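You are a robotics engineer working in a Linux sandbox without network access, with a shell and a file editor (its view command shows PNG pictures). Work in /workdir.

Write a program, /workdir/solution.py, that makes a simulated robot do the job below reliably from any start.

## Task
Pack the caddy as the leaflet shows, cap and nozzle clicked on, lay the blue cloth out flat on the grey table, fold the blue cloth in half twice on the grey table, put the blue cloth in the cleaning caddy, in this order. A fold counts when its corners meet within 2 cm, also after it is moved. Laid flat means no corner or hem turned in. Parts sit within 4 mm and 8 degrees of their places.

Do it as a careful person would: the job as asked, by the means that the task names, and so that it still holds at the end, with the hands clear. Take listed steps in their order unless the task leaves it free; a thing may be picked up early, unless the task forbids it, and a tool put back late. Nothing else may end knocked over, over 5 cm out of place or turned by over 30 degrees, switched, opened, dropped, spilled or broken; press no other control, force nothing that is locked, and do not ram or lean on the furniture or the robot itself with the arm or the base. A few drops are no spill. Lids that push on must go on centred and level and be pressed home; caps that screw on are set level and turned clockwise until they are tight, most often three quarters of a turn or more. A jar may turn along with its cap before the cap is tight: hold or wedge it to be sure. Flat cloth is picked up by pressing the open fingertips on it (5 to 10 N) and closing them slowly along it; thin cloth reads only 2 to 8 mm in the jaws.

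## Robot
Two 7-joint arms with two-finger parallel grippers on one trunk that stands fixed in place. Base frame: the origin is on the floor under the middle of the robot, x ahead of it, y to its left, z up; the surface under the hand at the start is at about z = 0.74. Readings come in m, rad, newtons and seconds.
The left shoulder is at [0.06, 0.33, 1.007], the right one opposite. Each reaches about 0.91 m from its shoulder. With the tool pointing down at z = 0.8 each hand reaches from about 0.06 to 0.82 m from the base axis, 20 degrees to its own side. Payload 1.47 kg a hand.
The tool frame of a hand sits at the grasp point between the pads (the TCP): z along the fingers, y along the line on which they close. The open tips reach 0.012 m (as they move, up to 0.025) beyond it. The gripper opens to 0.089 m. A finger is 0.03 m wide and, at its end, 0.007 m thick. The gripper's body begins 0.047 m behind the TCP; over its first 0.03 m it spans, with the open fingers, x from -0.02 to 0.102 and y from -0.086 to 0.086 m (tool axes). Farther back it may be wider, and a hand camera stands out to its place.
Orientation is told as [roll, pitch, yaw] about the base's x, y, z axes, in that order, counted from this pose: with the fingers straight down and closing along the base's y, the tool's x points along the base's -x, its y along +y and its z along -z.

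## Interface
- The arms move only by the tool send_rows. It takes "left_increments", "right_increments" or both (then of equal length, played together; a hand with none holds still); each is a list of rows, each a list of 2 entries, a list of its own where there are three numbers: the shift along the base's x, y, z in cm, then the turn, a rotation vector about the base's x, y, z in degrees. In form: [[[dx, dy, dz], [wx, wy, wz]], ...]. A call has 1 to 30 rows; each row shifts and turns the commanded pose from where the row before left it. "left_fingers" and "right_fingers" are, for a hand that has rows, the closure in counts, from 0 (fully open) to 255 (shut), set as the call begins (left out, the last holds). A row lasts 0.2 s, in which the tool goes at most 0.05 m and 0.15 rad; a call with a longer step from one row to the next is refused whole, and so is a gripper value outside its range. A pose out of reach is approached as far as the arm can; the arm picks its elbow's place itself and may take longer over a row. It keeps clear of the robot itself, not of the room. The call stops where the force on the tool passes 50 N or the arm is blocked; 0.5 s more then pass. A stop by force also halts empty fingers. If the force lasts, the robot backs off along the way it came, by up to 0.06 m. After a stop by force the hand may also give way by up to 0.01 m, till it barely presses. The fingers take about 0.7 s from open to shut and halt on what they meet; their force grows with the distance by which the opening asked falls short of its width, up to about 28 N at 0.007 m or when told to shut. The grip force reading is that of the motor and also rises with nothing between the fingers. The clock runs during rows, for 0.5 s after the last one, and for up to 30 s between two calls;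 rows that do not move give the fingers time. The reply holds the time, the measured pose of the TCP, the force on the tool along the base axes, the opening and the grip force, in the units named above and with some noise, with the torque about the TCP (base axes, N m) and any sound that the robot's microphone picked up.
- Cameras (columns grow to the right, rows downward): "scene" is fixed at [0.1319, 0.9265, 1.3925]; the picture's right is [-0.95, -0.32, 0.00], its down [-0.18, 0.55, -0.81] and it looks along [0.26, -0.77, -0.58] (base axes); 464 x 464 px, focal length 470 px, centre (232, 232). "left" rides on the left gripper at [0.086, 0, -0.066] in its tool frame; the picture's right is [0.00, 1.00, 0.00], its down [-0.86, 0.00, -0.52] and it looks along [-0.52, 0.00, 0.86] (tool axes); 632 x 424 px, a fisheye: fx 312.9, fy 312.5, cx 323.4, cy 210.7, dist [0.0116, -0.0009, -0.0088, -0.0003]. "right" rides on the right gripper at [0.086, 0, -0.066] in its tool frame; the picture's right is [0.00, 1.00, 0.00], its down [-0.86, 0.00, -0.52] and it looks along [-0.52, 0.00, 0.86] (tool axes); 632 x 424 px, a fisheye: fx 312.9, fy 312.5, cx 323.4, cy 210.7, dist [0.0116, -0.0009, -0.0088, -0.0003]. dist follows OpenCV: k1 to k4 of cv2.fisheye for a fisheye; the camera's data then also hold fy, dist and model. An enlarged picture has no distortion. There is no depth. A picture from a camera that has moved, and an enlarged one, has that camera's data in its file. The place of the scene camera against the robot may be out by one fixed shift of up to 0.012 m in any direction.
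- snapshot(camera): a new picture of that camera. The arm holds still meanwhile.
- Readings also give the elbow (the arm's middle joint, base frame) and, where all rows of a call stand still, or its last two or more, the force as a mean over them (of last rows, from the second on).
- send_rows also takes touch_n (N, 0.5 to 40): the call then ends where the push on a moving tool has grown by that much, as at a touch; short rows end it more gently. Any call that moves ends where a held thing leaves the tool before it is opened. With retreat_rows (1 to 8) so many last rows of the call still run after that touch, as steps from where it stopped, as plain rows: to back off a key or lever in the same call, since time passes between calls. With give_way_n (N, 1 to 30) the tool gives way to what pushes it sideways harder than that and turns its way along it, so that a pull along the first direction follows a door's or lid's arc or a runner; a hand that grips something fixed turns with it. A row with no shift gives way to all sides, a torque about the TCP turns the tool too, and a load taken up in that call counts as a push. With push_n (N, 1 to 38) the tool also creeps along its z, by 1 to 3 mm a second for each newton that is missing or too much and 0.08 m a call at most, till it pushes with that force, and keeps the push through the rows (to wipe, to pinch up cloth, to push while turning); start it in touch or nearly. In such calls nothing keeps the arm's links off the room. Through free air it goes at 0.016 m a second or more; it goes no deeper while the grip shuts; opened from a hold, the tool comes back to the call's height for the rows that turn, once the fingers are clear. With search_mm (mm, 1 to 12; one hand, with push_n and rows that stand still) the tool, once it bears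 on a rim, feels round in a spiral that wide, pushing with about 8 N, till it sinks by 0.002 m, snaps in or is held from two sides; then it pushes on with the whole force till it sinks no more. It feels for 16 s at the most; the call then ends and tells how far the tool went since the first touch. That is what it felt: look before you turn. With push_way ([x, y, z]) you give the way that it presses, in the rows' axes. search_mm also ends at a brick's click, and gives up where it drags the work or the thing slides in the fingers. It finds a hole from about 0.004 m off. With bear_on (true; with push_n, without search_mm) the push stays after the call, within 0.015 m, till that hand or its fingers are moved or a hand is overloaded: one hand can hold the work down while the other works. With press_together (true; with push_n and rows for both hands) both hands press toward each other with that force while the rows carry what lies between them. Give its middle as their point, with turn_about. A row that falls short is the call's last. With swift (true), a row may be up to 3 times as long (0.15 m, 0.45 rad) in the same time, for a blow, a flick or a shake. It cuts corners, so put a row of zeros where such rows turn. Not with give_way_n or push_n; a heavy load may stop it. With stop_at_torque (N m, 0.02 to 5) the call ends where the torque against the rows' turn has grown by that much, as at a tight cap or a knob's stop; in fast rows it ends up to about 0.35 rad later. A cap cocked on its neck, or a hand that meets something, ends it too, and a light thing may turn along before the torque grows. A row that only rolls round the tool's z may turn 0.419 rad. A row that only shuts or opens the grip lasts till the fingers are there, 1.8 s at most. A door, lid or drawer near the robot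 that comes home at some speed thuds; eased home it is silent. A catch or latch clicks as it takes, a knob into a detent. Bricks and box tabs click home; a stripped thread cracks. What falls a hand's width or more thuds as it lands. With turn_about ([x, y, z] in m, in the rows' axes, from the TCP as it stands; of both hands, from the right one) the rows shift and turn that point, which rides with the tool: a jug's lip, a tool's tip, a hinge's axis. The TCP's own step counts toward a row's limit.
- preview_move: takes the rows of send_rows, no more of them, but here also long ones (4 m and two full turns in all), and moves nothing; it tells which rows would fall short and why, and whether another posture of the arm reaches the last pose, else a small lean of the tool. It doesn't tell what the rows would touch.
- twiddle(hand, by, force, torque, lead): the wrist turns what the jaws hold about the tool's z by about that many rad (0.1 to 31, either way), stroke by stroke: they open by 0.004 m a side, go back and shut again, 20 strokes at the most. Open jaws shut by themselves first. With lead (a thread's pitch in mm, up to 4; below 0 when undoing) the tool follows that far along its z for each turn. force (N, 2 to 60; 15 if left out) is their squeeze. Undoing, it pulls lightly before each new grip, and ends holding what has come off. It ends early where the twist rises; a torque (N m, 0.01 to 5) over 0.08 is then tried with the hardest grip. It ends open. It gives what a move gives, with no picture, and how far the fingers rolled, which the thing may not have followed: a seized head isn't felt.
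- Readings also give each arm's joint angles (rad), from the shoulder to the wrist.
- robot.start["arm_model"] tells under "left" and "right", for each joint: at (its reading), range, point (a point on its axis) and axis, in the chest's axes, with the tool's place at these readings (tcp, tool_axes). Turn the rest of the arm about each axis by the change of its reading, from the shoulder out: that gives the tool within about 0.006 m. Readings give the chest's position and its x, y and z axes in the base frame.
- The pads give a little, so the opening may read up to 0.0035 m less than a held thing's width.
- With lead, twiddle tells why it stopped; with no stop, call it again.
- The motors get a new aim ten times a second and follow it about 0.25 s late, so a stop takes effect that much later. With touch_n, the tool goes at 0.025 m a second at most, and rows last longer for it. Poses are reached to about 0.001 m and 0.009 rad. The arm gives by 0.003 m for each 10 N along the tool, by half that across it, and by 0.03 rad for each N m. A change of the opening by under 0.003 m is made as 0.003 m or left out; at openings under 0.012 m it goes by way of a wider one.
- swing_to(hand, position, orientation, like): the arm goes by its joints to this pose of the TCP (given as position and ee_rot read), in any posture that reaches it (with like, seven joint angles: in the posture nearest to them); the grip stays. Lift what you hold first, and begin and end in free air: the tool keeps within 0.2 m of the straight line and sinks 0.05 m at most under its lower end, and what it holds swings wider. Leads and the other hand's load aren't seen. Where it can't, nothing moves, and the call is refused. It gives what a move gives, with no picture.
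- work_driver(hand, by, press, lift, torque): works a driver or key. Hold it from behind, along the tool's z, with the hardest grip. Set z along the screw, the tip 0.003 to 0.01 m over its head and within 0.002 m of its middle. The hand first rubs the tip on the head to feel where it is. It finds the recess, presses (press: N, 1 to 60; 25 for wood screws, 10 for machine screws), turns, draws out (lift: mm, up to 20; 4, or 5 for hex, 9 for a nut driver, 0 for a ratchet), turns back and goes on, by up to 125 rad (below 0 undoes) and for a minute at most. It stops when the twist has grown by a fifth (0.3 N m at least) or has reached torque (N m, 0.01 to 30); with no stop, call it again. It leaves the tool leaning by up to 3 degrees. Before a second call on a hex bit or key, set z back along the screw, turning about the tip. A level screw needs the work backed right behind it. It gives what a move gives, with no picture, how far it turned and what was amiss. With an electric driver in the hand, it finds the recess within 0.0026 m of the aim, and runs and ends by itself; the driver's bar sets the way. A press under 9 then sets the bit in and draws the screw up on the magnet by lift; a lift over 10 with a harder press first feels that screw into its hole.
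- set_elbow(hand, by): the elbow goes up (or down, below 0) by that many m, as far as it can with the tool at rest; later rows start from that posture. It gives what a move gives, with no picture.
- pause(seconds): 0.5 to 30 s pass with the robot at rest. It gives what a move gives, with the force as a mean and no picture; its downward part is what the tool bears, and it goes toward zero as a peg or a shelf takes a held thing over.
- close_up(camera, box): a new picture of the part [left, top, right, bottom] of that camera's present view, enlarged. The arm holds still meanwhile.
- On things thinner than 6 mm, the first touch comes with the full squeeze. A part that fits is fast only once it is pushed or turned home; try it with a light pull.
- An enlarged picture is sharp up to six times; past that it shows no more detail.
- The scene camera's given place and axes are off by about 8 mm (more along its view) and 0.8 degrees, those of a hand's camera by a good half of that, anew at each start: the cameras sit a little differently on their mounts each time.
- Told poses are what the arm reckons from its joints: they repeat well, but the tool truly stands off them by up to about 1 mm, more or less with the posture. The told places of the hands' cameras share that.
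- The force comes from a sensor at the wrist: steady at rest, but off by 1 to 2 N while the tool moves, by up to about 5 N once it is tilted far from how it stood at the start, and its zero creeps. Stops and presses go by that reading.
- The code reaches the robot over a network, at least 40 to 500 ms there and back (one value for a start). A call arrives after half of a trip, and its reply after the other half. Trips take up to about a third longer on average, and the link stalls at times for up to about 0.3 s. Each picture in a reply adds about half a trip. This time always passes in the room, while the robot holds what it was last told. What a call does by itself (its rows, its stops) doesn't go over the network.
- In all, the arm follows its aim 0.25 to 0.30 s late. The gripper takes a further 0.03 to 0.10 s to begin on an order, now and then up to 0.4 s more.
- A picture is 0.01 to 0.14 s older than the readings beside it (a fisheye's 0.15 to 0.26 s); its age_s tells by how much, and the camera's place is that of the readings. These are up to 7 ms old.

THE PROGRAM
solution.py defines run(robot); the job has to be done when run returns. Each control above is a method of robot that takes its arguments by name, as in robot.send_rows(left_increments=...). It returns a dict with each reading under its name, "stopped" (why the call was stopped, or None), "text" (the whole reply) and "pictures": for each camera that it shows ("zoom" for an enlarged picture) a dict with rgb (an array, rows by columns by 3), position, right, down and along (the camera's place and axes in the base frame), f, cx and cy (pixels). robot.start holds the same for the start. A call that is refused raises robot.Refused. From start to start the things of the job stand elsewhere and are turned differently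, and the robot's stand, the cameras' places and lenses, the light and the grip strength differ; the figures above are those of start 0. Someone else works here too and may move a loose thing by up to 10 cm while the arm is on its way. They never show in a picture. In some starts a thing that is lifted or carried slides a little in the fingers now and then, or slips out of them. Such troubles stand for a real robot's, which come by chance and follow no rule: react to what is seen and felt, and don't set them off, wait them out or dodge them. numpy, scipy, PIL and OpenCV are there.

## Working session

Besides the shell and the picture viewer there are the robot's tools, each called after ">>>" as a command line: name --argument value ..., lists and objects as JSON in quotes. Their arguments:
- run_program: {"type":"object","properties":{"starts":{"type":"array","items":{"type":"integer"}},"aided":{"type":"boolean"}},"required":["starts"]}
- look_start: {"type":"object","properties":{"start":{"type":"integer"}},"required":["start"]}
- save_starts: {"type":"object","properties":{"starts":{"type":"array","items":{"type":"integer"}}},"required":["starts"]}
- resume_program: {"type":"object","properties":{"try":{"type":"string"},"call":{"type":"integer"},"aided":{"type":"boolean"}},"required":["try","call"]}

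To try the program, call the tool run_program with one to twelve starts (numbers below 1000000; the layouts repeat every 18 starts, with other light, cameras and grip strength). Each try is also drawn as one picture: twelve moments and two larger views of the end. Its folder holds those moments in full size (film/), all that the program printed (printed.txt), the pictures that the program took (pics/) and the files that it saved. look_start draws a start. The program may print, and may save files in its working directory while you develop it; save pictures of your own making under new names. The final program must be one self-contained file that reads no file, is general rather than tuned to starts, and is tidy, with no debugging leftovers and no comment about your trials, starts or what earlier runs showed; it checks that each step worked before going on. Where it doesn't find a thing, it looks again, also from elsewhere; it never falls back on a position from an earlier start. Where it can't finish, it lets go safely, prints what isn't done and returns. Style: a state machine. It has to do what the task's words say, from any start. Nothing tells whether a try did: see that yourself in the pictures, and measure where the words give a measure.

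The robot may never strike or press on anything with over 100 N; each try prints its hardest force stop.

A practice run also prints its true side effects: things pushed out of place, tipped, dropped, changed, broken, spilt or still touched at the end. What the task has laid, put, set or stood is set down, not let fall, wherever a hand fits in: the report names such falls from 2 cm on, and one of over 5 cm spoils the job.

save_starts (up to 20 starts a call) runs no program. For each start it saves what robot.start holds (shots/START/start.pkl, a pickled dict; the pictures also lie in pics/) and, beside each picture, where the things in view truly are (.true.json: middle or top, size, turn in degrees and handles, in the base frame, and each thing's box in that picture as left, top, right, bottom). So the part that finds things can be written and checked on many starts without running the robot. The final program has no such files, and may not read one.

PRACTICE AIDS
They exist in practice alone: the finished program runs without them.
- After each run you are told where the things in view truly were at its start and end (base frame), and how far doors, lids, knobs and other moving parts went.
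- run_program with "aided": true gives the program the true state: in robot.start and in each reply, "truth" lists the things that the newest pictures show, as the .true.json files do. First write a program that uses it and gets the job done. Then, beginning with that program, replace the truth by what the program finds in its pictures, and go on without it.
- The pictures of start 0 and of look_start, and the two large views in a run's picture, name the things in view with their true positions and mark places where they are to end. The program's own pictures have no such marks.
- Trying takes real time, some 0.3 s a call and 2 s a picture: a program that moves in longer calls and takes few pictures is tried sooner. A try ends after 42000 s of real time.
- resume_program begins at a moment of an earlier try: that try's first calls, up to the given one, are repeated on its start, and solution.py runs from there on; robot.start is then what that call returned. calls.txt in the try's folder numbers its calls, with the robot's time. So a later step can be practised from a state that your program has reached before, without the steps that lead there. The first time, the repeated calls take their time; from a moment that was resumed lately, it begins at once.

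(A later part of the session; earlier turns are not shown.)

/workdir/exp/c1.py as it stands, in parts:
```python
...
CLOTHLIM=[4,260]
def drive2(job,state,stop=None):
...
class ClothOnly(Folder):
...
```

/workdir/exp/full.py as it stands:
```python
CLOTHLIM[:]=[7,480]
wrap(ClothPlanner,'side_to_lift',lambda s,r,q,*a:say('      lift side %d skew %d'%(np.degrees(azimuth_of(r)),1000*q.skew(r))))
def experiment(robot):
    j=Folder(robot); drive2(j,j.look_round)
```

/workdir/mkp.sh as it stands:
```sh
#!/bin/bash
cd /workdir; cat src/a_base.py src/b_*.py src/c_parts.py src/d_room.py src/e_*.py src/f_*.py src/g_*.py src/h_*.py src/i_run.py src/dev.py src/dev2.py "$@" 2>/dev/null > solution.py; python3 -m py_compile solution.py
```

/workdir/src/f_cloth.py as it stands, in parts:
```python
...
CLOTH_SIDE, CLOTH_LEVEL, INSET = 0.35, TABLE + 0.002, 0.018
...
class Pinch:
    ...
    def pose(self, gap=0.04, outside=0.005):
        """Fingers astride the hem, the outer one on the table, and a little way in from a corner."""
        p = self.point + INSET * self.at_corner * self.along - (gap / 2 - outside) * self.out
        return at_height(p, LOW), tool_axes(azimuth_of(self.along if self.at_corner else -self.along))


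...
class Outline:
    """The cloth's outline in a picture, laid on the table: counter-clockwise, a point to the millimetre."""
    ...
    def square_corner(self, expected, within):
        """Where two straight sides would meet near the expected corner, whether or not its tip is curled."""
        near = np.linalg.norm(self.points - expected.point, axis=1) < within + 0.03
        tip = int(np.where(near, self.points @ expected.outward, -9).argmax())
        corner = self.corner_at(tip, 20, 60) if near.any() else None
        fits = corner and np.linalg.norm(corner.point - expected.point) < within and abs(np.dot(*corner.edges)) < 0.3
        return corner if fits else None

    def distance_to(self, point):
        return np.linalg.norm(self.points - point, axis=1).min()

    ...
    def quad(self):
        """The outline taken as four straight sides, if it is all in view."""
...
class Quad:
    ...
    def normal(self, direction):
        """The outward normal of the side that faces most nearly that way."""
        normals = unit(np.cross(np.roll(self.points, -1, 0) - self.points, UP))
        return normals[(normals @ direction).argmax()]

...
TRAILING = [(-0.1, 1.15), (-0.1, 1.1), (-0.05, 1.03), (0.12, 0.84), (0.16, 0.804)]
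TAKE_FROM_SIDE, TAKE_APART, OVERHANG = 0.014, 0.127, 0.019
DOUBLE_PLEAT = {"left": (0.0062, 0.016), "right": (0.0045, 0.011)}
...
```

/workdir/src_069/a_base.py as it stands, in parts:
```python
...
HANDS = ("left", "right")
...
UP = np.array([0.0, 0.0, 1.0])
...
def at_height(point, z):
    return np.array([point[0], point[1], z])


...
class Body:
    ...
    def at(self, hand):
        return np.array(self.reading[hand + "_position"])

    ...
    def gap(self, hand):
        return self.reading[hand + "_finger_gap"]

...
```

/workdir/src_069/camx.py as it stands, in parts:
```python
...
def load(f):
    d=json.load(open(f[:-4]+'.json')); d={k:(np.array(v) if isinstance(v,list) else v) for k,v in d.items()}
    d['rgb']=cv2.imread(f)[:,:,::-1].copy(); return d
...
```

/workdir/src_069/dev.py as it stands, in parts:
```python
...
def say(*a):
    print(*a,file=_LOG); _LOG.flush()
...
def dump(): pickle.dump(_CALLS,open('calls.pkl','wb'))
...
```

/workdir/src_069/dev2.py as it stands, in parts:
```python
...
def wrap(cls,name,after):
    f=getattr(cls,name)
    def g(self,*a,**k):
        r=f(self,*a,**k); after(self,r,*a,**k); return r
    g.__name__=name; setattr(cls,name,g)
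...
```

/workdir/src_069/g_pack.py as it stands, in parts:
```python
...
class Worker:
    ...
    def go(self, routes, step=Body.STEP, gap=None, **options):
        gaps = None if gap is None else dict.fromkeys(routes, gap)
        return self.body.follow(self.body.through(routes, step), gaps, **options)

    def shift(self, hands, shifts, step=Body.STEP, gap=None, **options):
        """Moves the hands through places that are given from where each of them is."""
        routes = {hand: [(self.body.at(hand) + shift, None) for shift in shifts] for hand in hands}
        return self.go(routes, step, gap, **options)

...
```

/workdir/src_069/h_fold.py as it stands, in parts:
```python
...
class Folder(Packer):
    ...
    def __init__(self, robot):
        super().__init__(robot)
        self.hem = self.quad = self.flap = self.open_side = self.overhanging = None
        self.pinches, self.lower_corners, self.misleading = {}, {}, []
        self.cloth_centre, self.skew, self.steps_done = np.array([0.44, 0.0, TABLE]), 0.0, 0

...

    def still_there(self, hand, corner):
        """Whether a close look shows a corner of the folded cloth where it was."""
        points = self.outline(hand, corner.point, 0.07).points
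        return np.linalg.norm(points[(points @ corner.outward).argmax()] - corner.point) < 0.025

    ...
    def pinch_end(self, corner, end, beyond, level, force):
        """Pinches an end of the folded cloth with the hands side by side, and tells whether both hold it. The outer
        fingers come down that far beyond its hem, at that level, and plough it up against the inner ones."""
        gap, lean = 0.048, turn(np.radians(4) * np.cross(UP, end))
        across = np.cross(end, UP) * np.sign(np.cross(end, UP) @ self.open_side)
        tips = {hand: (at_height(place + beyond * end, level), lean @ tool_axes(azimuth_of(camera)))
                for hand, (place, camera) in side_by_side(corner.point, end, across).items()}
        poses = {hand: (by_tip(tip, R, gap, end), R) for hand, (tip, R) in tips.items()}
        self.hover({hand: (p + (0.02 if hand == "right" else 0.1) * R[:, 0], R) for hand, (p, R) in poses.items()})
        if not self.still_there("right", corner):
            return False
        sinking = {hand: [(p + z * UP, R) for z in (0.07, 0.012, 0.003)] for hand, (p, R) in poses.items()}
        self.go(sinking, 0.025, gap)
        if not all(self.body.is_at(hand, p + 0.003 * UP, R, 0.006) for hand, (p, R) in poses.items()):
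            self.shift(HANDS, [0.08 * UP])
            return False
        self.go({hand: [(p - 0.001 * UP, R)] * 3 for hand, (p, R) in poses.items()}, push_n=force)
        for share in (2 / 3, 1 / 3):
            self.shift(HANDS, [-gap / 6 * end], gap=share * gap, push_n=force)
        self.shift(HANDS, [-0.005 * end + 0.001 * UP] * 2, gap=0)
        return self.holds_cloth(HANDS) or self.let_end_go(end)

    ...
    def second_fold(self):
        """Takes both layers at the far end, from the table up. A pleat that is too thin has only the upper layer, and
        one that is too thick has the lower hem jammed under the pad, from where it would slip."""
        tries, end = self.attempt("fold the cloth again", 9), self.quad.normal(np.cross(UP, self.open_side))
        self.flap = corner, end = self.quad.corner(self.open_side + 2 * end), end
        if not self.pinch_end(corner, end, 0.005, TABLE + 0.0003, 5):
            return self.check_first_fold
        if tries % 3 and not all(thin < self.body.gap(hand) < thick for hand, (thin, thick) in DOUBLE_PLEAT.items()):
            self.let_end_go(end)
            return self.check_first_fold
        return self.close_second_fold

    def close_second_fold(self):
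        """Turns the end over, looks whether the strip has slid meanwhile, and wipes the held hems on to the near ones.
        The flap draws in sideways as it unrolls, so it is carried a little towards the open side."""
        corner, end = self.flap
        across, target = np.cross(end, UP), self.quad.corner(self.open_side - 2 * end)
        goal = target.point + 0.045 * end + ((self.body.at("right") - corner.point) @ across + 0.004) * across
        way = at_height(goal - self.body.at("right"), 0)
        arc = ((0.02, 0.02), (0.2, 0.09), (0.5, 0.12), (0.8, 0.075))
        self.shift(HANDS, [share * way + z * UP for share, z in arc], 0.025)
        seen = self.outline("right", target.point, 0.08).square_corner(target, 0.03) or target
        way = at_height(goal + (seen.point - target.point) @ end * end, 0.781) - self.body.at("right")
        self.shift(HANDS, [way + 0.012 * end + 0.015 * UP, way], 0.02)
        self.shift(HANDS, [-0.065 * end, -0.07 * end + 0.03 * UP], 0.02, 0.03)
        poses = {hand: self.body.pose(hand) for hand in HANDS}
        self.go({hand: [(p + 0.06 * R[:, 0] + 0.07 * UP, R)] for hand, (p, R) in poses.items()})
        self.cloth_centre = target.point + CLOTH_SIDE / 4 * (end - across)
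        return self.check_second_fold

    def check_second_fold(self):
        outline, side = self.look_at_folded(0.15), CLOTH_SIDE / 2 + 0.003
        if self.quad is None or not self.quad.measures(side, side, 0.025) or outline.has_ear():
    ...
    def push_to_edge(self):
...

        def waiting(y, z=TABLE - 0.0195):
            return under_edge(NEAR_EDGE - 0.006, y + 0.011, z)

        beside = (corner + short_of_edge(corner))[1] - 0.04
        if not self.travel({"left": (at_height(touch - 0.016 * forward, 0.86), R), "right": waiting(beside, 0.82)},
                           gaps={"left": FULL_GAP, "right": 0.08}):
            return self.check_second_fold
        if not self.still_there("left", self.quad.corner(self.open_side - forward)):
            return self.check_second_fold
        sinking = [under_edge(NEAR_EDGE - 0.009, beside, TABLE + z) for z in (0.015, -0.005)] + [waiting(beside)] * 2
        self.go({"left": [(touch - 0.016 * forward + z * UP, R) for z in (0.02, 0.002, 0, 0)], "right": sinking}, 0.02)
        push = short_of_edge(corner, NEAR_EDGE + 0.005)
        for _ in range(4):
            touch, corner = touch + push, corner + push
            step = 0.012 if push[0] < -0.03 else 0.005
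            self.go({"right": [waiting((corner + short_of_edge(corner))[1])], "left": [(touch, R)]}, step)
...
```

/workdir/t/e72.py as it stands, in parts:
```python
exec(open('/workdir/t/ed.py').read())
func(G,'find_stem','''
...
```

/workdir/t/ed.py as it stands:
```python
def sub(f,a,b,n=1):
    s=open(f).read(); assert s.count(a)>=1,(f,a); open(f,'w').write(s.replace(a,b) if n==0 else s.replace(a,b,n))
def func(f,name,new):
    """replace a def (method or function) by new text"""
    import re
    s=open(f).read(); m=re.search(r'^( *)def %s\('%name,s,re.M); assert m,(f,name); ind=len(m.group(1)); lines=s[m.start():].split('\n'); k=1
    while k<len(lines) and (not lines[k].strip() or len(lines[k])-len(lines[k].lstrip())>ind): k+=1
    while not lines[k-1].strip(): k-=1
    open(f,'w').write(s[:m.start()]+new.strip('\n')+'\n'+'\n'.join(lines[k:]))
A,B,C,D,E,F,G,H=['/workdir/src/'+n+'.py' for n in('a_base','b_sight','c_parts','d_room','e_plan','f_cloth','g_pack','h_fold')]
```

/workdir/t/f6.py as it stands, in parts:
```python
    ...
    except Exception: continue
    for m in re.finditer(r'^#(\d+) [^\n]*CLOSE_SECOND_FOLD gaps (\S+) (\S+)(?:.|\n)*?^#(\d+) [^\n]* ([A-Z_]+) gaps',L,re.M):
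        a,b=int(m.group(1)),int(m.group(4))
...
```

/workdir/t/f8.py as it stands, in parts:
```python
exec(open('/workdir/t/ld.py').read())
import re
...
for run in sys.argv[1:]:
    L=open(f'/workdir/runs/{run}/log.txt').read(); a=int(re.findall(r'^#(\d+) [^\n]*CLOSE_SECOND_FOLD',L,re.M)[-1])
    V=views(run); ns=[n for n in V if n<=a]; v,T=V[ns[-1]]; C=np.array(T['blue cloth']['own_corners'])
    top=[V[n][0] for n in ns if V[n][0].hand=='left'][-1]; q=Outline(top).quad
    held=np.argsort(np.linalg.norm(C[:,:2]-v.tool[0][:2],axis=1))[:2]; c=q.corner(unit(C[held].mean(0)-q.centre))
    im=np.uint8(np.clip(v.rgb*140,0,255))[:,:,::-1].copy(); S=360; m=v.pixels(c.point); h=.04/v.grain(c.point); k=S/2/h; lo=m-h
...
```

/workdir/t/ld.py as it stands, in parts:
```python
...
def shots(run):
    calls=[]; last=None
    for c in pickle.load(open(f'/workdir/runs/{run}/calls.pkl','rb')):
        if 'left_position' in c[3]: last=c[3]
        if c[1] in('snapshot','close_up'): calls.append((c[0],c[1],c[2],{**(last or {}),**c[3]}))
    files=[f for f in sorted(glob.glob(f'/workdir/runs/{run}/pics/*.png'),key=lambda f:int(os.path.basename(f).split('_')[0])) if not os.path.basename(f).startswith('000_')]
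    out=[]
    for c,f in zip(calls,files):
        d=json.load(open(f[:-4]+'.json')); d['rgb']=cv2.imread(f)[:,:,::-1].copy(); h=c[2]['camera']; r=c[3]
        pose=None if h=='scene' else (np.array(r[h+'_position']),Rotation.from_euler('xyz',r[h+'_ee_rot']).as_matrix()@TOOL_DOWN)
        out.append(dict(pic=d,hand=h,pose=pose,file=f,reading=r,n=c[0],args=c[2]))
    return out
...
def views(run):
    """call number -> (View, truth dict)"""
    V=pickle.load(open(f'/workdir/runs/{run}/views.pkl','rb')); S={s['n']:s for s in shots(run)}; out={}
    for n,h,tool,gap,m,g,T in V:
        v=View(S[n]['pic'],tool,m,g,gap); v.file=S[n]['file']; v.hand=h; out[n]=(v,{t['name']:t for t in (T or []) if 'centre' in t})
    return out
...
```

View /workdir/v/a.png

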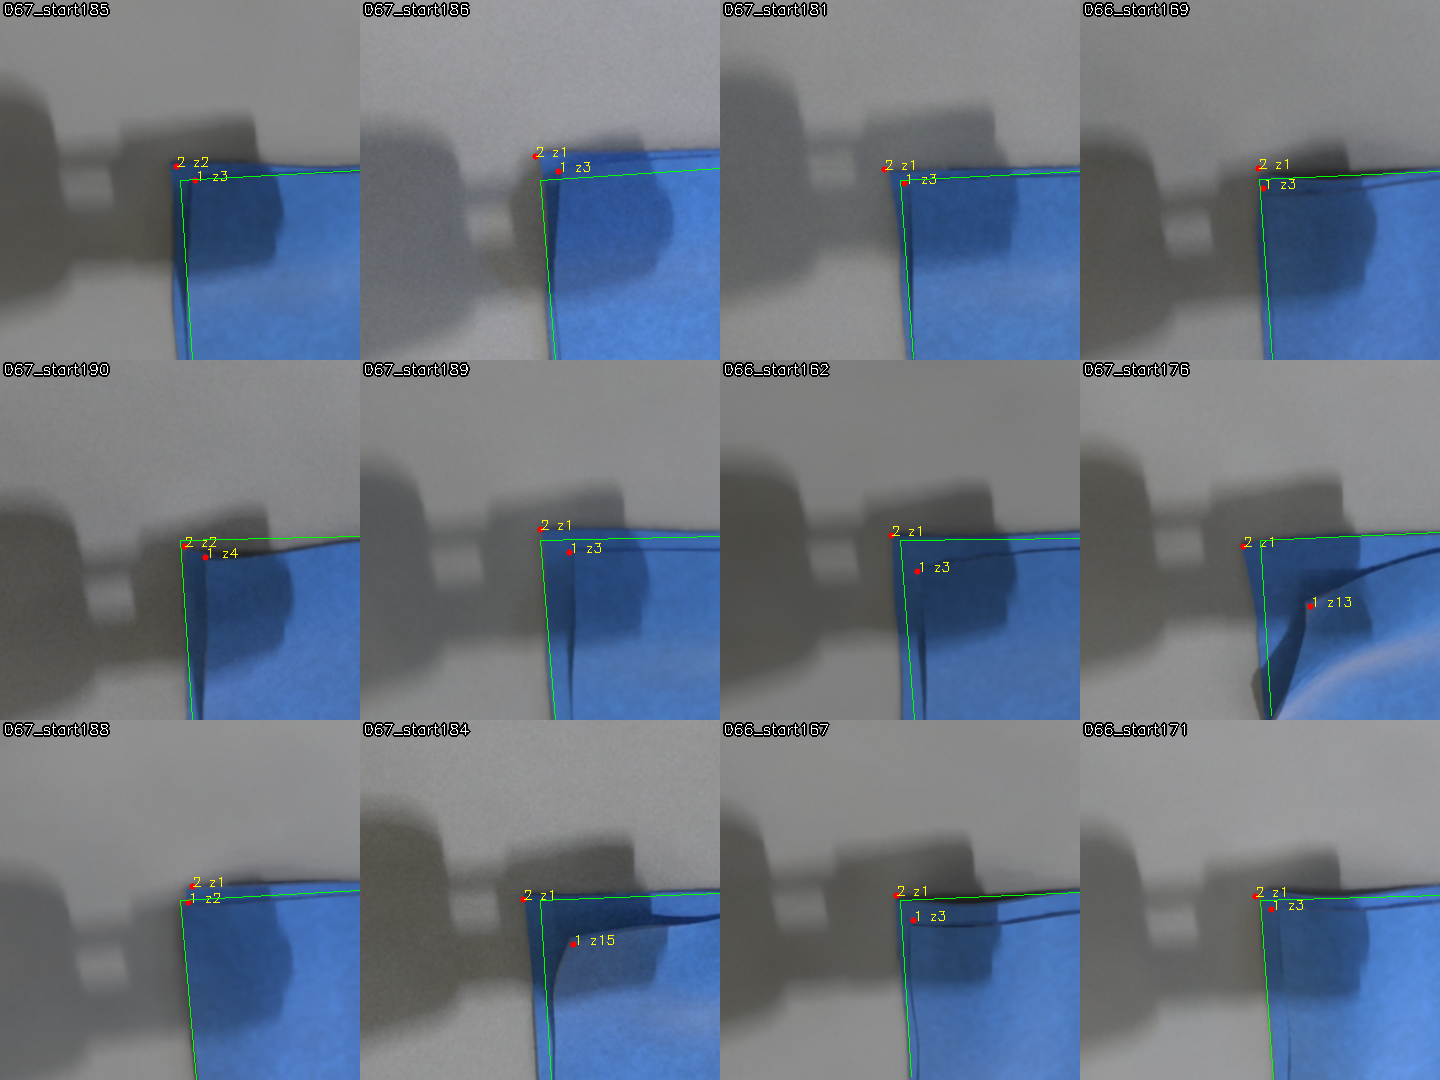

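```bash
cd /workdir && cat > t/f9.py <<'EOF'
exec(open('/workdir/t/ld.py').read())
import re
rows=[]
for f in sorted(glob.glob('/workdir/runs/0[4-9]*/log.txt')):
    run=f.split('/')[3]
    if not(int(sys.argv[1])<=int(run[:3])<=int(sys.argv[2])): continue
    L=open(f).read(); ms=list(re.finditer(r'^#(\d+) [^\n]*CLOSE_SECOND_FOLD gaps (\S+) (\S+)(?:.|\n)*?^#(\d+) [^\n]* ([A-Z_]+) gaps',L,re.M))
    if not ms: continue
    try: calls={c[0]:c for c in pickle.load(open(f[:-7]+'calls.pkl','rb'))}; V=views(run)
    except Exception as e: print(run,e); continue
    for m in ms:
        a,b=int(m.group(1)),int(m.group(4))
        def C(n):
            t=[t for t in calls[n][3].get('truth',[]) if t['name']=='blue cloth']; return np.array(t[0]['own_corners']) if t else None
        def P(n,h='right'):
            while h+'_position' not in calls[n][3]: n-=1
            return np.array(calls[n][3][h+'_position'])
        if b-a!=5 or any(C(n) is None for n in(a-5,a,a+1,a+3,a+4,a+5)): continue
        ns=[n for n in V if n<=a]; close=V[ns[-1]][0]; top=[V[n][0] for n in ns if V[n][0].hand=='left'][-1]; q=Outline(top).quad
        if q is None: continue
        C0=C(a-5); held=np.argsort(np.linalg.norm(C0[:,:2]-P(a)[:2],axis=1))[:2]; low=[i for i in range(4) if i not in held]
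        end=q.normal(C0[held].mean(0)-C0[low].mean(0)); side=q.normal(np.array([0,-1.,0])); across=np.cross(end,UP); F=1000*np.array([-end,across])
        corner,target=q.corner(side+2*end),q.corner(side-2*end)
        oc,om=Outline(close),Outline(V[a+2][0]); tip=lambda o,c:o.points[np.where(np.linalg.norm(o.points-c.point,axis=1)<.04,o.points@c.outward,-9).argmax()]
        def edge(o,c,n,t,lo,hi):
            d=o.points-c.point; k=(d@t>lo)&(d@t<hi)&(np.abs(d@n)<.03)&o.seen; return 1000*np.median(d[k]@n) if k.any() else np.nan
        sq=om.square_corner(target,.03) or target
        r=dict(run=run,gl=float(m.group(2)),gr=float(m.group(3)),ftip=F@(tip(oc,corner)-corner.point),ntip=F@(tip(om,target)-target.point),nsq=F@(sq.point-target.point),
          fside=[edge(oc,corner,across,-end,lo,hi) for lo,hi in((.005,.02),(.02,.05))],fend=[edge(oc,corner,end,-across,lo,hi) for lo,hi in((.005,.02),(.02,.05))],
          nside=[edge(om,target,across,end,lo,hi) for lo,hi in((.005,.02),(.02,.05),(.05,.08))],nend=[edge(om,target,-end,-across,lo,hi) for lo,hi in((.005,.02),(.02,.05))],
          tf=(C0[held][np.argsort(C0[held][:,2])]-corner.point)@F.T,tn=(C(a+1)[low]-target.point)@F.T,tnz=1000*(C(a+1)[low,2]-.74),axis=F@(target.point-corner.point),lengths=q.lengths,
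          rel=F@(C(a+5)[held].mean(0)-C(a+5)[low].mean(0)),rel3=F@(C(a+3)[held].mean(0)-C(a+3)[low].mean(0)),fin=(C(a+5)[[*held,*low]]-C(a+5)[low].mean(0))@np.r_[F,[1000*UP]].T,tries=len(re.findall(' SECOND_FOLD gaps',L[:m.start()])),
          hand=F@(P(a+3)-target.point),lowslide=F@(C(a+5)[low].mean(0)-C(a+3)[low].mean(0)))
        rows.append(r)
pickle.dump(rows,open(sys.argv[3],'wb')); print(len(rows))
EOF
time python3 t/f9.py 59 68 t/f9.pkl && cat > t/f10.py <<'EOF'
import pickle,numpy as np,sys
np.set_printoptions(precision=1,suppress=True,linewidth=220)
R=[r for r in pickle.load(open(sys.argv[1],'rb')) if abs(r['rel3'][1])<14 and -62<r['rel3'][0]<-25 and abs(r['rel']).max()<30]
for r in R if len(sys.argv)>2 else []: print(r['run'].replace('_start',' '),r['tries'],r['gl'],r['gr'],'ftip',r['ftip'],'tf v',r['tf'][:,1],'| ntip',r['ntip'],'nsq',r['nsq'],'tn v',r['tn'][:,1],'| axis %.1f'%r['axis'][1],'rel',r['rel'])
g=lambda f:np.array([f(r) for r in R],float)
feats=dict(ftipv=g(lambda r:r['ftip'][1]),ftipu=g(lambda r:r['ftip'][0]),fs0=g(lambda r:r['fside'][0]),fs1=g(lambda r:r['fside'][1]),ntipv=g(lambda r:r['ntip'][1]),ntipu=g(lambda r:r['ntip'][0]-r['nsq'][0]),nsqv=g(lambda r:r['nsq'][1]),nsqu=g(lambda r:r['nsq'][0]),ns0=g(lambda r:r['nside'][0]),ns1=g(lambda r:r['nside'][1]),ns2=g(lambda r:r['nside'][2]),gr=g(lambda r:min(r['gr'],9)),gl=g(lambda r:r['gl']),axis=g(lambda r:r['axis'][1]),
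 TFlo=g(lambda r:r['tf'][0,1]),TFup=g(lambda r:r['tf'][1,1]),TFupu=g(lambda r:r['tf'][1,0]-r['tf'][0,0]),TN=g(lambda r:r['tn'][:,1].mean()),TNu=g(lambda r:r['tn'][:,0].mean()-r['nsq'][0]))
print(len(R))
import itertools
for name,y in (('u',g(lambda r:r['rel'][0])),('v',g(lambda r:r['rel'][1]))):
    print(name,'mean %.1f sd %.1f'%(y.mean(),y.std()),*['%s %.2f'%(k,np.corrcoef(np.nan_to_num(x),y)[0,1]) for k,x in feats.items()])
    for meas in (True,False):
      for n in (1,2,3,4):
        best=[]
        for ks in itertools.combinations([k for k in feats if not(meas and k[0]=='T')],n):
            X=np.c_[np.nan_to_num(np.array([feats[k] for k in ks]).T),np.ones(len(y))]; H=X@np.linalg.pinv(X); e=(y-H@y)/(1-np.diag(H)); best.append((e.std(),ks,np.linalg.lstsq(X,y,rcond=None)[0]))
        b=min(best,key=lambda b:b[0]); print('  ',meas,'%.2f'%b[0],b[1],b[2].round(2).tolist())
print({k:'%.1f/%.1f'%(np.nanmean(x),np.nanstd(x)) for k,x in feats.items()})
EOF
python3 t/f10.py t/f9.pkl
```

```text
59
50
u mean 2.5 sd 4.4 ftipv -0.32 ftipu 0.25 fs0 -0.38 fs1 -0.41 ntipv 0.06 ntipu -0.33 nsqv 0.19 nsqu 0.23 ns0 0.35 ns1 0.22 ns2 0.34 gr -0.44 gl 0.18 axis -0.60 TFlo -0.28 TFup -0.17 TFupu 0.04 TN 0.27 TNu -0.50
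   True 3.69 ('axis',) [-0.52, 3.02]
   True 3.58 ('ntipu', 'axis') [-0.43, -0.49, 1.19]
   True 3.32 ('ntipu', 'gr', 'axis') [-0.59, -0.89, -0.37, 6.42]
   True 3.20 ('fs1', 'ntipu', 'ns0', 'gr') [-0.74, -0.73, 0.33, -1.03, 7.14]
   False 3.69 ('axis',) [-0.52, 3.02]
   False 3.20 ('axis', 'TNu') [-0.47, -0.63, -1.07]
   False 2.96 ('gr', 'axis', 'TNu') [-0.8, -0.36, -0.69, 3.89]
   False 2.91 ('fs1', 'ns1', 'gr', 'TNu') [-0.85, 0.44, -0.94, -0.71, 4.88]
v mean 0.5 sd 5.4 ftipv 0.34 ftipu -0.11 fs0 0.31 fs1 0.41 ntipv -0.30 ntipu 0.03 nsqv -0.33 nsqu 0.02 ns0 -0.43 ns1 -0.42 ns2 -0.58 gr 0.34 gl -0.08 axis 0.71 TFlo 0.35 TFup 0.37 TFupu -0.27 TN -0.66 TNu 0.05
   True 3.95 ('axis',) [0.75, -0.21]
   True 3.54 ('fs1', 'ns2') [1.39, -1.42, 1.96]
   True 3.55 ('fs1', 'nsqv', 'ns2') [1.35, 0.16, -1.6, 2.29]
   True 3.58 ('fs1', 'nsqv', 'ns2', 'gr') [1.3, 0.17, -1.56, 0.21, 0.81]
   False 3.95 ('axis',) [0.75, -0.21]
   False 2.95 ('fs1', 'TN') [1.44, -1.37, -2.01]
   False 2.77 ('axis', 'TFlo', 'TN') [0.4, 0.76, -1.06, -1.11]
   False 2.68 ('ns0', 'axis', 'TFlo', 'TN') [0.24, 0.45, 0.77, -1.22, -1.54]
{'ftipv': '1.9/2.5', 'ftipu': '-0.1/1.4', 'fs0': '1.8/2.6', 'fs1': '1.7/2.1', 'ntipv': '1.0/3.7', 'ntipu': '-4.2/2.5', 'nsqv': '1.3/3.8', 'nsqu': '1.3/5.0', 'ns0': '1.5/4.0', 'ns1': '1.9/3.3', 'ns2': '2.7/2.6', 'gr': '6.7/1.7', 'gl': '7.6/0.8', 'axis': '0.9/5.1', 'TFlo': '1.5/2.1', 'TFup': '-2.2/3.0', 'TFupu': '4.1/3.9', 'TN': '-0.1/3.0', 'TNu': '-6.4/3.0'}
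real	0m43.715s
user	0m41.415s
sys	0m2.064s
```

```bash
cd /workdir && python3 t/sp2.py 58 v | cut -c1-150 | tail -50
```

```text
059 123 7.5/6.1 |2,4,2 5,4,12 3,2,16 |2,4,2 5,4,13 4,2,17 |3,2,2 4,9,9 1,4,10 | 9 13
059 131 8.1/7.5 |1,-14,0 -4,3,9 -6,4,9 |2,-14,0 -3,2,9 -6,3,9 |-2,-8,-1 -7,6,7 -11,5,9 | 14 17
059 135 8.4/6.8 |6,1,1 13,-6,7 11,-4,18 |5,0,1 13,-8,6 11,-4,17 |1,-3,3 4,-8,8 4,-9,11 | 10 14
059 137 7.7/13.3 |7,8,1 8,6,4 0,7,13 |6,8,1 8,5,4 1,7,13 |7,0,1 2,2,7 -4,1,15 | 10 17
059 142 9.1/6.5 |2,1,2 3,-4,10 1,-1,14 |2,1,1 3,-5,10 1,-2,14 |0,1,3 1,-2,10 -3,-1,13 | 4 13
059 143 6.7/8.5 |5,1,2 0,5,12 6,0,13 |4,1,2 1,4,12 7,-1,12 |2,-2,2 -3,3,10 2,-2,12 | 7 12
059 144 7.3/3.9 |7,6,1 9,-4,5 13,-2,15 |6,5,1 10,-5,5 13,-2,14 |7,-2,0 5,-9,10 7,-8,15 | 10 18
062 114 7.9/6.8 |7,-4,3 9,0,14 3,3,14 |7,-4,6 10,0,16 4,3,16 |5,-6,3 1,6,9 -7,9,9 | 18 19
062 122 6.7/3.5 |5,2,2 7,-7,4 6,-5,8 |6,2,2 9,-6,4 8,-4,9 |3,2,2 2,-8,7 0,-9,13 | 11 15
062 138 6.5/6.1 |3,-2,1 -4,4,6 7,1,8 |3,-2,1 -4,4,6 7,2,8 |6,-1,2 -3,0,19 3,3,11 | 9 19
062 147 8.1/6.8 |6,2,1 7,10,7 2,9,8 |7,1,1 9,10,7 4,8,8 |5,0,2 4,8,9 -1,8,8 | 10 12
062 152 8.1/6.7 |-20,-22,0 0,1,3 -3,-1,5 |-18,-23,2 2,1,5 -2,-1,7 |-5,-1,-5 -3,1,2 -4,0,4 | 4 9
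062 154 8.2/11.9 |5,-1,1 10,0,3 9,-1,5 |7,-1,1 9,-1,3 9,-1,5 |3,-1,3 4,-3,10 4,-7,15 | 8 17
062 159 6.8/3.2 |-2,8,1 5,-3,5 3,1,9 |-1,7,1 7,-2,6 5,0,10 |4,-2,2 6,-3,8 1,-2,15 | 6 15
062 40 6.7/3.2 |11,-4,1 10,6,3 11,-8,19 |11,-3,1 11,7,3 12,-9,19 |14,-11,1 12,-6,2 9,-17,9 | 18 21
063 161 7.9/6.8 |2,1,2 3,2,12 -1,5,14 |1,3,4 2,3,13 -2,6,15 |0,-1,2 2,-5,9 -2,0,8 | 6 10
063 162 6.6/3.1 |2,-6,2 12,-11,5 11,-7,13 |3,-2,1 15,-4,5 14,-1,11 |11,-2,1 12,-7,2 12,-5,7 | 13 14
063 163 7.1/5.9 |-8,1,0 3,4,11 0,6,13 |-8,1,0 3,4,11 0,6,13 |-4,1,-2 -6,8,8 -9,10,8 | 13 15
063 164 6.8/6.0 |3,7,1 0,6,12 -5,11,14 |2,7,1 1,5,12 -4,11,13 |5,1,5 0,4,12 -3,7,14 | 10 16
063 166 7.2/14.0 |4,-2,1 5,6,4 -1,5,5 |3,0,1 5,8,4 0,7,6 |11,-4,0 12,-3,10 6,-5,13 | 12 16
063 167 8.0/13.2 |3,-4,1 5,-5,7 -2,-4,14 |7,-5,1 9,-4,7 1,11,10 |4,-1,2 5,-2,7 -5,0,14 | 10 15
063 169 7.6/7.3 |8,4,2 9,2,9 8,3,11 |9,5,2 10,4,9 11,4,11 |5,2,2 4,-1,12 2,-2,15 | 5 15
063 171 9.9/5.4 |3,4,2 9,-4,6 7,0,17 |3,3,1 10,-5,6 9,-1,17 |3,-1,3 6,-9,8 5,-6,13 | 10 15
067 176 8.1/7.3 |3,0,1 3,-6,5 -8,1,18 |3,-1,2 4,-6,7 -7,1,21 |4,-1,1 2,-9,6 -5,-4,16 | 8 17
067 178 6.8/9.7 |3,1,2 2,5,10 -4,7,13 |1,1,2 3,5,9 -2,8,12 |1,-1,5 -4,5,10 -10,7,11 | 13 16
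067 181 7.2/7.2 |6,2,2 3,6,10 1,7,10 |6,1,2 3,5,10 1,7,10 |6,0,2 -6,7,10 -9,8,11 | 16 19
067 182 7.2/7.6 |0,2,2 5,0,10 8,-2,11 |1,2,2 6,1,11 9,-2,12 |-1,-1,2 3,-8,11 1,-11,14 | 11 18
067 183 7.2/8.4 |6,2,1 5,8,11 7,5,13 |5,1,1 5,8,10 6,5,11 |5,0,3 3,6,11 0,4,15 | 7 15
067 184 7.7/9.1 |3,3,2 1,5,5 -2,6,15 |2,0,2 1,4,5 -2,4,15 |2,0,3 0,1,6 -5,1,17 | 7 17
067 185 7.9/6.4 |4,8,1 -5,15,11 -1,12,12 |4,8,1 -5,15,11 -1,12,12 |8,0,2 -10,11,11 -6,9,9 | 21 23
067 186 7.6/7.6 |7,6,2 3,9,10 3,10,12 |7,6,1 4,9,10 4,11,12 |67,27,12 59,38,8 56,37,9 | 72 73
067 188 7.6/6.8 |3,2,2 3,3,9 5,2,11 |2,3,1 5,4,9 7,3,10 |1,-1,2 -4,8,7 -5,6,8 | 9 11
067 189 7.4/5.9 |3,3,2 9,-7,6 7,-3,15 |3,3,1 10,-7,6 8,-4,15 |1,0,3 0,-9,7 -2,-8,14 | 9 16
067 190 7.6/5.3 |9,-3,0 12,-9,13 15,-8,16 |7,-2,1 13,-9,13 15,-9,16 |7,1,2 8,-13,7 11,-16,7 | 19 20
067 191 8.0/8.0 |2,7,1 4,1,11 4,1,13 |3,6,1 4,0,11 5,0,13 |2,0,2 1,-2,12 -1,-3,15 | 4 15
35
fold mean [ 3.1  0.7  1.4  4.9  1.3  8.   3.3  1.8 12.4] sd [5.2 5.9 0.7 4.4 5.9 3.2 5.6 5.2 3.6]
edge mean [ 3.2  0.6  1.5  5.7  1.5  8.2  4.3  2.2 12.4] sd [4.8 5.9 1.1 4.7 5.7 3.3 5.6 5.3 3.6]
end mean [ 5.5 -0.4  2.1  3.3  0.5  8.6  0.9  0.1 11.6] sd [11.3  5.3  2.5 10.8  9.1  3.1 11.   9.4  3.2]
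delta 0 1 mean [ 0.1 -0.   0.1  0.8  0.2  0.2  0.9  0.5 -0. ] sd [1.1 1.  0.8 1.  1.5 0.7 1.  2.7 1.2]
delta 1 2 mean [ 2.2 -1.   0.6 -2.3 -1.   0.4 -3.3 -2.1 -0.7] sd [10.7  6.4  2.6 10.4  6.6  3.7 10.1  6.3  4.6]
```

```bash
cd /workdir && cat > t/f11.py <<'EOF'
exec(open('/workdir/t/f10.py').read().split('import itertools')[0])
feats['ne0']=g(lambda r:r['nend'][0]-r['nsq'][0]); feats['ne1']=g(lambda r:r['nend'][1]-r['nsq'][0]); feats['fe0']=g(lambda r:r['fend'][0]); feats['fe1']=g(lambda r:r['fend'][1])
feats['fs']=(feats['fs0']+feats['fs1'])/2
y={'u':g(lambda r:r['rel'][0]),'v':g(lambda r:r['rel'][1]),'gr':feats['gr']}
def fit(n,*ks):
    X=np.c_[np.nan_to_num(np.array([feats[k] for k in ks]).T),np.ones(len(R))]; H=X@np.linalg.pinv(X); e=(y[n]-H@y[n])/(1-np.diag(H)); print(n,ks,'%.2f'%e.std(),np.linalg.lstsq(X,y[n],rcond=None)[0].round(2).tolist())
for k in('ne0','ne1','ntipu','TNu'): fit('u','fs1','ns2',k); fit('u','fs1','ns2',k,'gr'); print('   ',k,np.nanmean(feats[k]),np.nanstd(feats[k]))
fit('u','fs1','ns2','ntipu','gr','fe0'); fit('u','fs1','ns2','ntipu','gr','nsqu')
for k in('fs0','fs1','fs','ftipv'): fit('v',k,'ns2')
fit('v','fs1','ns1','ns2'); fit('v','fs1','ns2','axis')
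print(y['gr'].std())
for k in('fs1','TFlo','TFup','TFupu','fe0','axis'): fit('gr',k)
EOF
python3 t/f11.py t/f9.pkl
```

```text
50
u ('fs1', 'ns2', 'ne0') 3.85 [-0.93, 0.85, -0.52, 1.09]
u ('fs1', 'ns2', 'ne0', 'gr') 3.78 [-0.78, 0.71, -0.52, -0.69, 5.83]
    ne0 -1.3835769705067056 2.394395522872778
u ('fs1', 'ns2', 'ne1') 3.52 [-0.96, 0.5, -0.61, 1.39]
u ('fs1', 'ns2', 'ne1', 'gr') 3.18 [-0.74, 0.27, -0.74, -0.92, 7.56]
    ne1 -2.282203772121116 2.6332975602403206
u ('fs1', 'ns2', 'ntipu') 3.60 [-1.04, 0.69, -0.5, 0.33]
u ('fs1', 'ns2', 'ntipu', 'gr') 3.28 [-0.85, 0.48, -0.65, -0.93, 6.19]
    ntipu -4.16786257035821 2.4871586565548327
u ('fs1', 'ns2', 'TNu') 3.21 [-0.94, 0.72, -0.66, -2.05]
u ('fs1', 'ns2', 'TNu', 'gr') 2.95 [-0.76, 0.55, -0.71, -0.82, 3.3]
    TNu -6.385240374549496 2.9648394364862485
u ('fs1', 'ns2', 'ntipu', 'gr', 'fe0') 3.27 [-0.97, 0.42, -0.54, -0.87, -0.77, 7.08]
u ('fs1', 'ns2', 'ntipu', 'gr', 'nsqu') 3.18 [-0.93, 0.46, -0.42, -1.06, 0.25, 7.93]
v ('fs0', 'ns2') 3.99 [0.89, -1.37, 2.53]
v ('fs1', 'ns2') 3.54 [1.39, -1.42, 1.96]
v ('fs', 'ns2') 3.72 [1.17, -1.4, 2.19]
v ('ftipv', 'ns2') 3.82 [1.02, -1.41, 2.29]
v ('fs1', 'ns1', 'ns2') 3.69 [1.44, -0.16, -1.25, 1.74]
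v ('fs1', 'ns2', 'axis') 3.59 [1.1, -1.2, 0.16, 1.7]
1.691840418006379
gr ('fs1',) 1.74 [0.16, 6.45]
gr ('TFlo',) 1.75 [0.0, 6.72]
gr ('TFup',) 1.73 [0.1, 6.94]
gr ('TFupu',) 1.85 [0.02, 6.65]
gr ('fe0',) 1.77 [0.07, 6.68]
gr ('axis',) 1.64 [0.12, 6.61]
```

```bash
cd /workdir && cat > /tmp/e2.py <<'EOF'
exec(open('/workdir/t/ed.py').read())
sub(F,'''    def distance_to(self, point):
''','''    def stray(self, point, out, along, first, last):
        """The shift from a side that leaves that point to where the outline really runs, over a stretch along it."""
        beyond, far = np.array([out, along]) @ (self.points - point).T
        near = self.seen & (np.abs(beyond) < 0.03) & (far > first) & (far < last)
        return out * (np.median(beyond[near]) if near.any() else 0.0)

    def distance_to(self, point):
''')
sub(F,'TAKE_FROM_SIDE, TAKE_APART, OVERHANG = 0.014,','TAKE_FROM_SIDE, TAKE_APART, OVERHANG = 0.0165,')
func(H,'still_there','''
    def see_corner(self, hand, corner):
        """The outline from close by, if that shows a corner of the folded cloth where it was."""
        outline = self.outline(hand, corner.point, 0.07)
        tip = outline.points[(outline.points @ corner.outward).argmax()]
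        return outline if np.linalg.norm(tip - corner.point) < 0.025 else None
''')
sub(H,'''        if not self.still_there("right", corner):
            return False
''','''        outline = self.see_corner("right", corner)
        if outline is None:
            return False
        aside = outline.stray(corner.point, across, -end, 0.02, 0.05)
        poses = {hand: (p + aside, R) for hand, (p, R) in poses.items()}
''')
sub(H,'if not self.still_there("left",','if not self.see_corner("left",')
sub(H,'''        self.flap = corner, end = self.quad.corner(self.open_side + 2 * end), end
        if not self.pinch_end(corner, end, 0.005,''','''        if not self.pinch_end(self.quad.corner(self.open_side + 2 * end), end, 0.005,''')
sub(H,'self.hem = self.quad = self.flap = self.open_side','self.hem = self.quad = self.open_side')
func(H,'close_second_fold','''
    def close_second_fold(self):
        """Turns the end over, looks where the near corner's sides run by now, and wipes the held hems on to them. The
        flap draws in sideways as it unrolls, and reaches the farther the thinner its pleat is."""
        end = self.quad.normal(np.cross(UP, self.open_side))
        across, target = np.cross(end, UP), self.quad.corner(self.open_side - 2 * end).point
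        goal = target + (0.049 - min(self.body.gap("right"), 0.009)) * end + (0.0035 - TAKE_FROM_SIDE) * across
        way = at_height(goal - self.body.at("right"), 0)
        arc = ((0.02, 0.02), (0.2, 0.09), (0.5, 0.12), (0.8, 0.075))
        self.shift(HANDS, [share * way + z * UP for share, z in arc], 0.025)
        outline = self.outline("right", target, 0.08)
        goal += outline.stray(target, across, end, 0.05, 0.08) + outline.stray(target, -end, -across, 0.02, 0.05)
        way = at_height(goal, 0.781) - self.body.at("right")
        self.shift(HANDS, [way + 0.012 * end + 0.015 * UP, way], 0.02)
        self.shift(HANDS, [-0.065 * end, -0.07 * end + 0.03 * UP], 0.02, 0.03)
        poses = {hand: self.body.pose(hand) for hand in HANDS}
        self.go({hand: [(p + 0.06 * R[:, 0] + 0.07 * UP, R)] for hand, (p, R) in poses.items()})
        self.cloth_centre = target + CLOTH_SIDE / 4 * (end - across)
        return self.check_second_fold
''')
EOF
python3 /tmp/e2.py; grep -n "still_there\|\.flap" src/*.py exp/c1.py exp/full.py
cat > exp/co.py <<'EOF'
wrap(Outline,'stray',lambda s,r,p,out,*a:say('      stray %.1f'%(1000*r@out)))
def experiment(robot):
    CLOTHLIM[:]=[5,400]
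    j=ClothOnly(robot); drive2(j,j.look_round)
EOF
./mkp.sh exp/c1.py exp/co.py; cat t/cs.py; cat t/dry.py | head -30
```

```text
import re,glob,sys
for f in sorted(glob.glob('runs/%s*/log.txt'%sys.argv[1])):
    out=[]
    for l in open(f):
        l=re.sub(r'\s+',' ',l).strip()
        m=re.match(r'#\d+ t=\d+ real=\d+ ([A-Z_]+) gaps (\S+) (\S+) apart (\d+)(.*)',l)
        if l.startswith('lift side'): out.append('sk'+l.split()[-1]+('' if abs(int(l.split()[2]))>150 else 'S'))
        if 'STOP' in l and 'passed' in l: out.append('!F')
        if not m: continue
        n,r=m.group(1),m.group(5)
        if n=='DRAW_OUT': out.append('L%s'%m.group(4))
        if n=='CHECK_FIRST_FOLD': out.append('F1'+(re.search(r'MISS \d+ \d+ (.*)',r).group(1).replace('[ ','[').replace('] [','|') if 'MISS' in r else '?'))
        if n=='CLOSE_SECOND_FOLD': out.append('g%s/%s'%m.group(2,3))
        if n in('CHECK_SECOND_FOLD','FINISH'): out.append(('F2' if n[0]=='C' else 'END')+('(%s,%s)'%re.search(r'xy (\d+) 3d (\d+)',r).groups() if 'SPREAD' in r else '?'))
        if n=='UNFOLD': out.append('U')
        if n=='DRAW_CLEAR': out.append('D')
        if n=='TAKE_HEM': out.append('T')
        if n=='TRAIL_CLOTH': out.append('TR')
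        if n=='DRAW_OUT' and min(map(float,m.group(2,3)))<.8: out.append('LOST')
        if n=='HANG_CLOTH' and out[-1:]==['U']: out.append('u%s/%s'%m.group(2,3))
        if n=='FIND_CORNERS': out.append('.')
    print(f[5:-8].replace('_start','_'),' '.join(out))
import ast,builtins,sys
src=open('/workdir/solution.py').read(); t=ast.parse(src)
defs=set(dir(builtins))
for n in ast.walk(t):
    if isinstance(n,(ast.FunctionDef,ast.ClassDef)): defs.add(n.name)
    elif isinstance(n,ast.Name) and isinstance(n.ctx,ast.Store): defs.add(n.id)
    elif isinstance(n,ast.arg): defs.add(n.arg)
    elif isinstance(n,ast.alias): defs.add((n.asname or n.name).split('.')[0])
    elif isinstance(n,ast.ExceptHandler) and n.name: defs.add(n.name)
print('undefined',{n.id for n in ast.walk(t) if isinstance(n,ast.Name) and n.id not in defs})
attrs={n.attr for n in ast.walk(t) if isinstance(n,ast.Attribute) and isinstance(n.ctx,ast.Store)}|defs
print('self attrs',{n.attr for n in ast.walk(t) if isinstance(n,ast.Attribute) and isinstance(n.value,ast.Name) and n.value.id=='self' and n.attr not in attrs})
used={n.attr for n in ast.walk(t) if isinstance(n,ast.Attribute)}|{n.id for n in ast.walk(t) if isinstance(n,ast.Name) and isinstance(n.ctx,ast.Load)}
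print('unused',[n.name for n in ast.walk(t) if isinstance(n,(ast.FunctionDef,ast.ClassDef)) and n.name not in used and not n.name.startswith('__')],[x.id for n in t.body if isinstance(n,ast.Assign) for g in n.targets for x in ast.walk(g) if isinstance(x,ast.Name) and x.id not in used])
```

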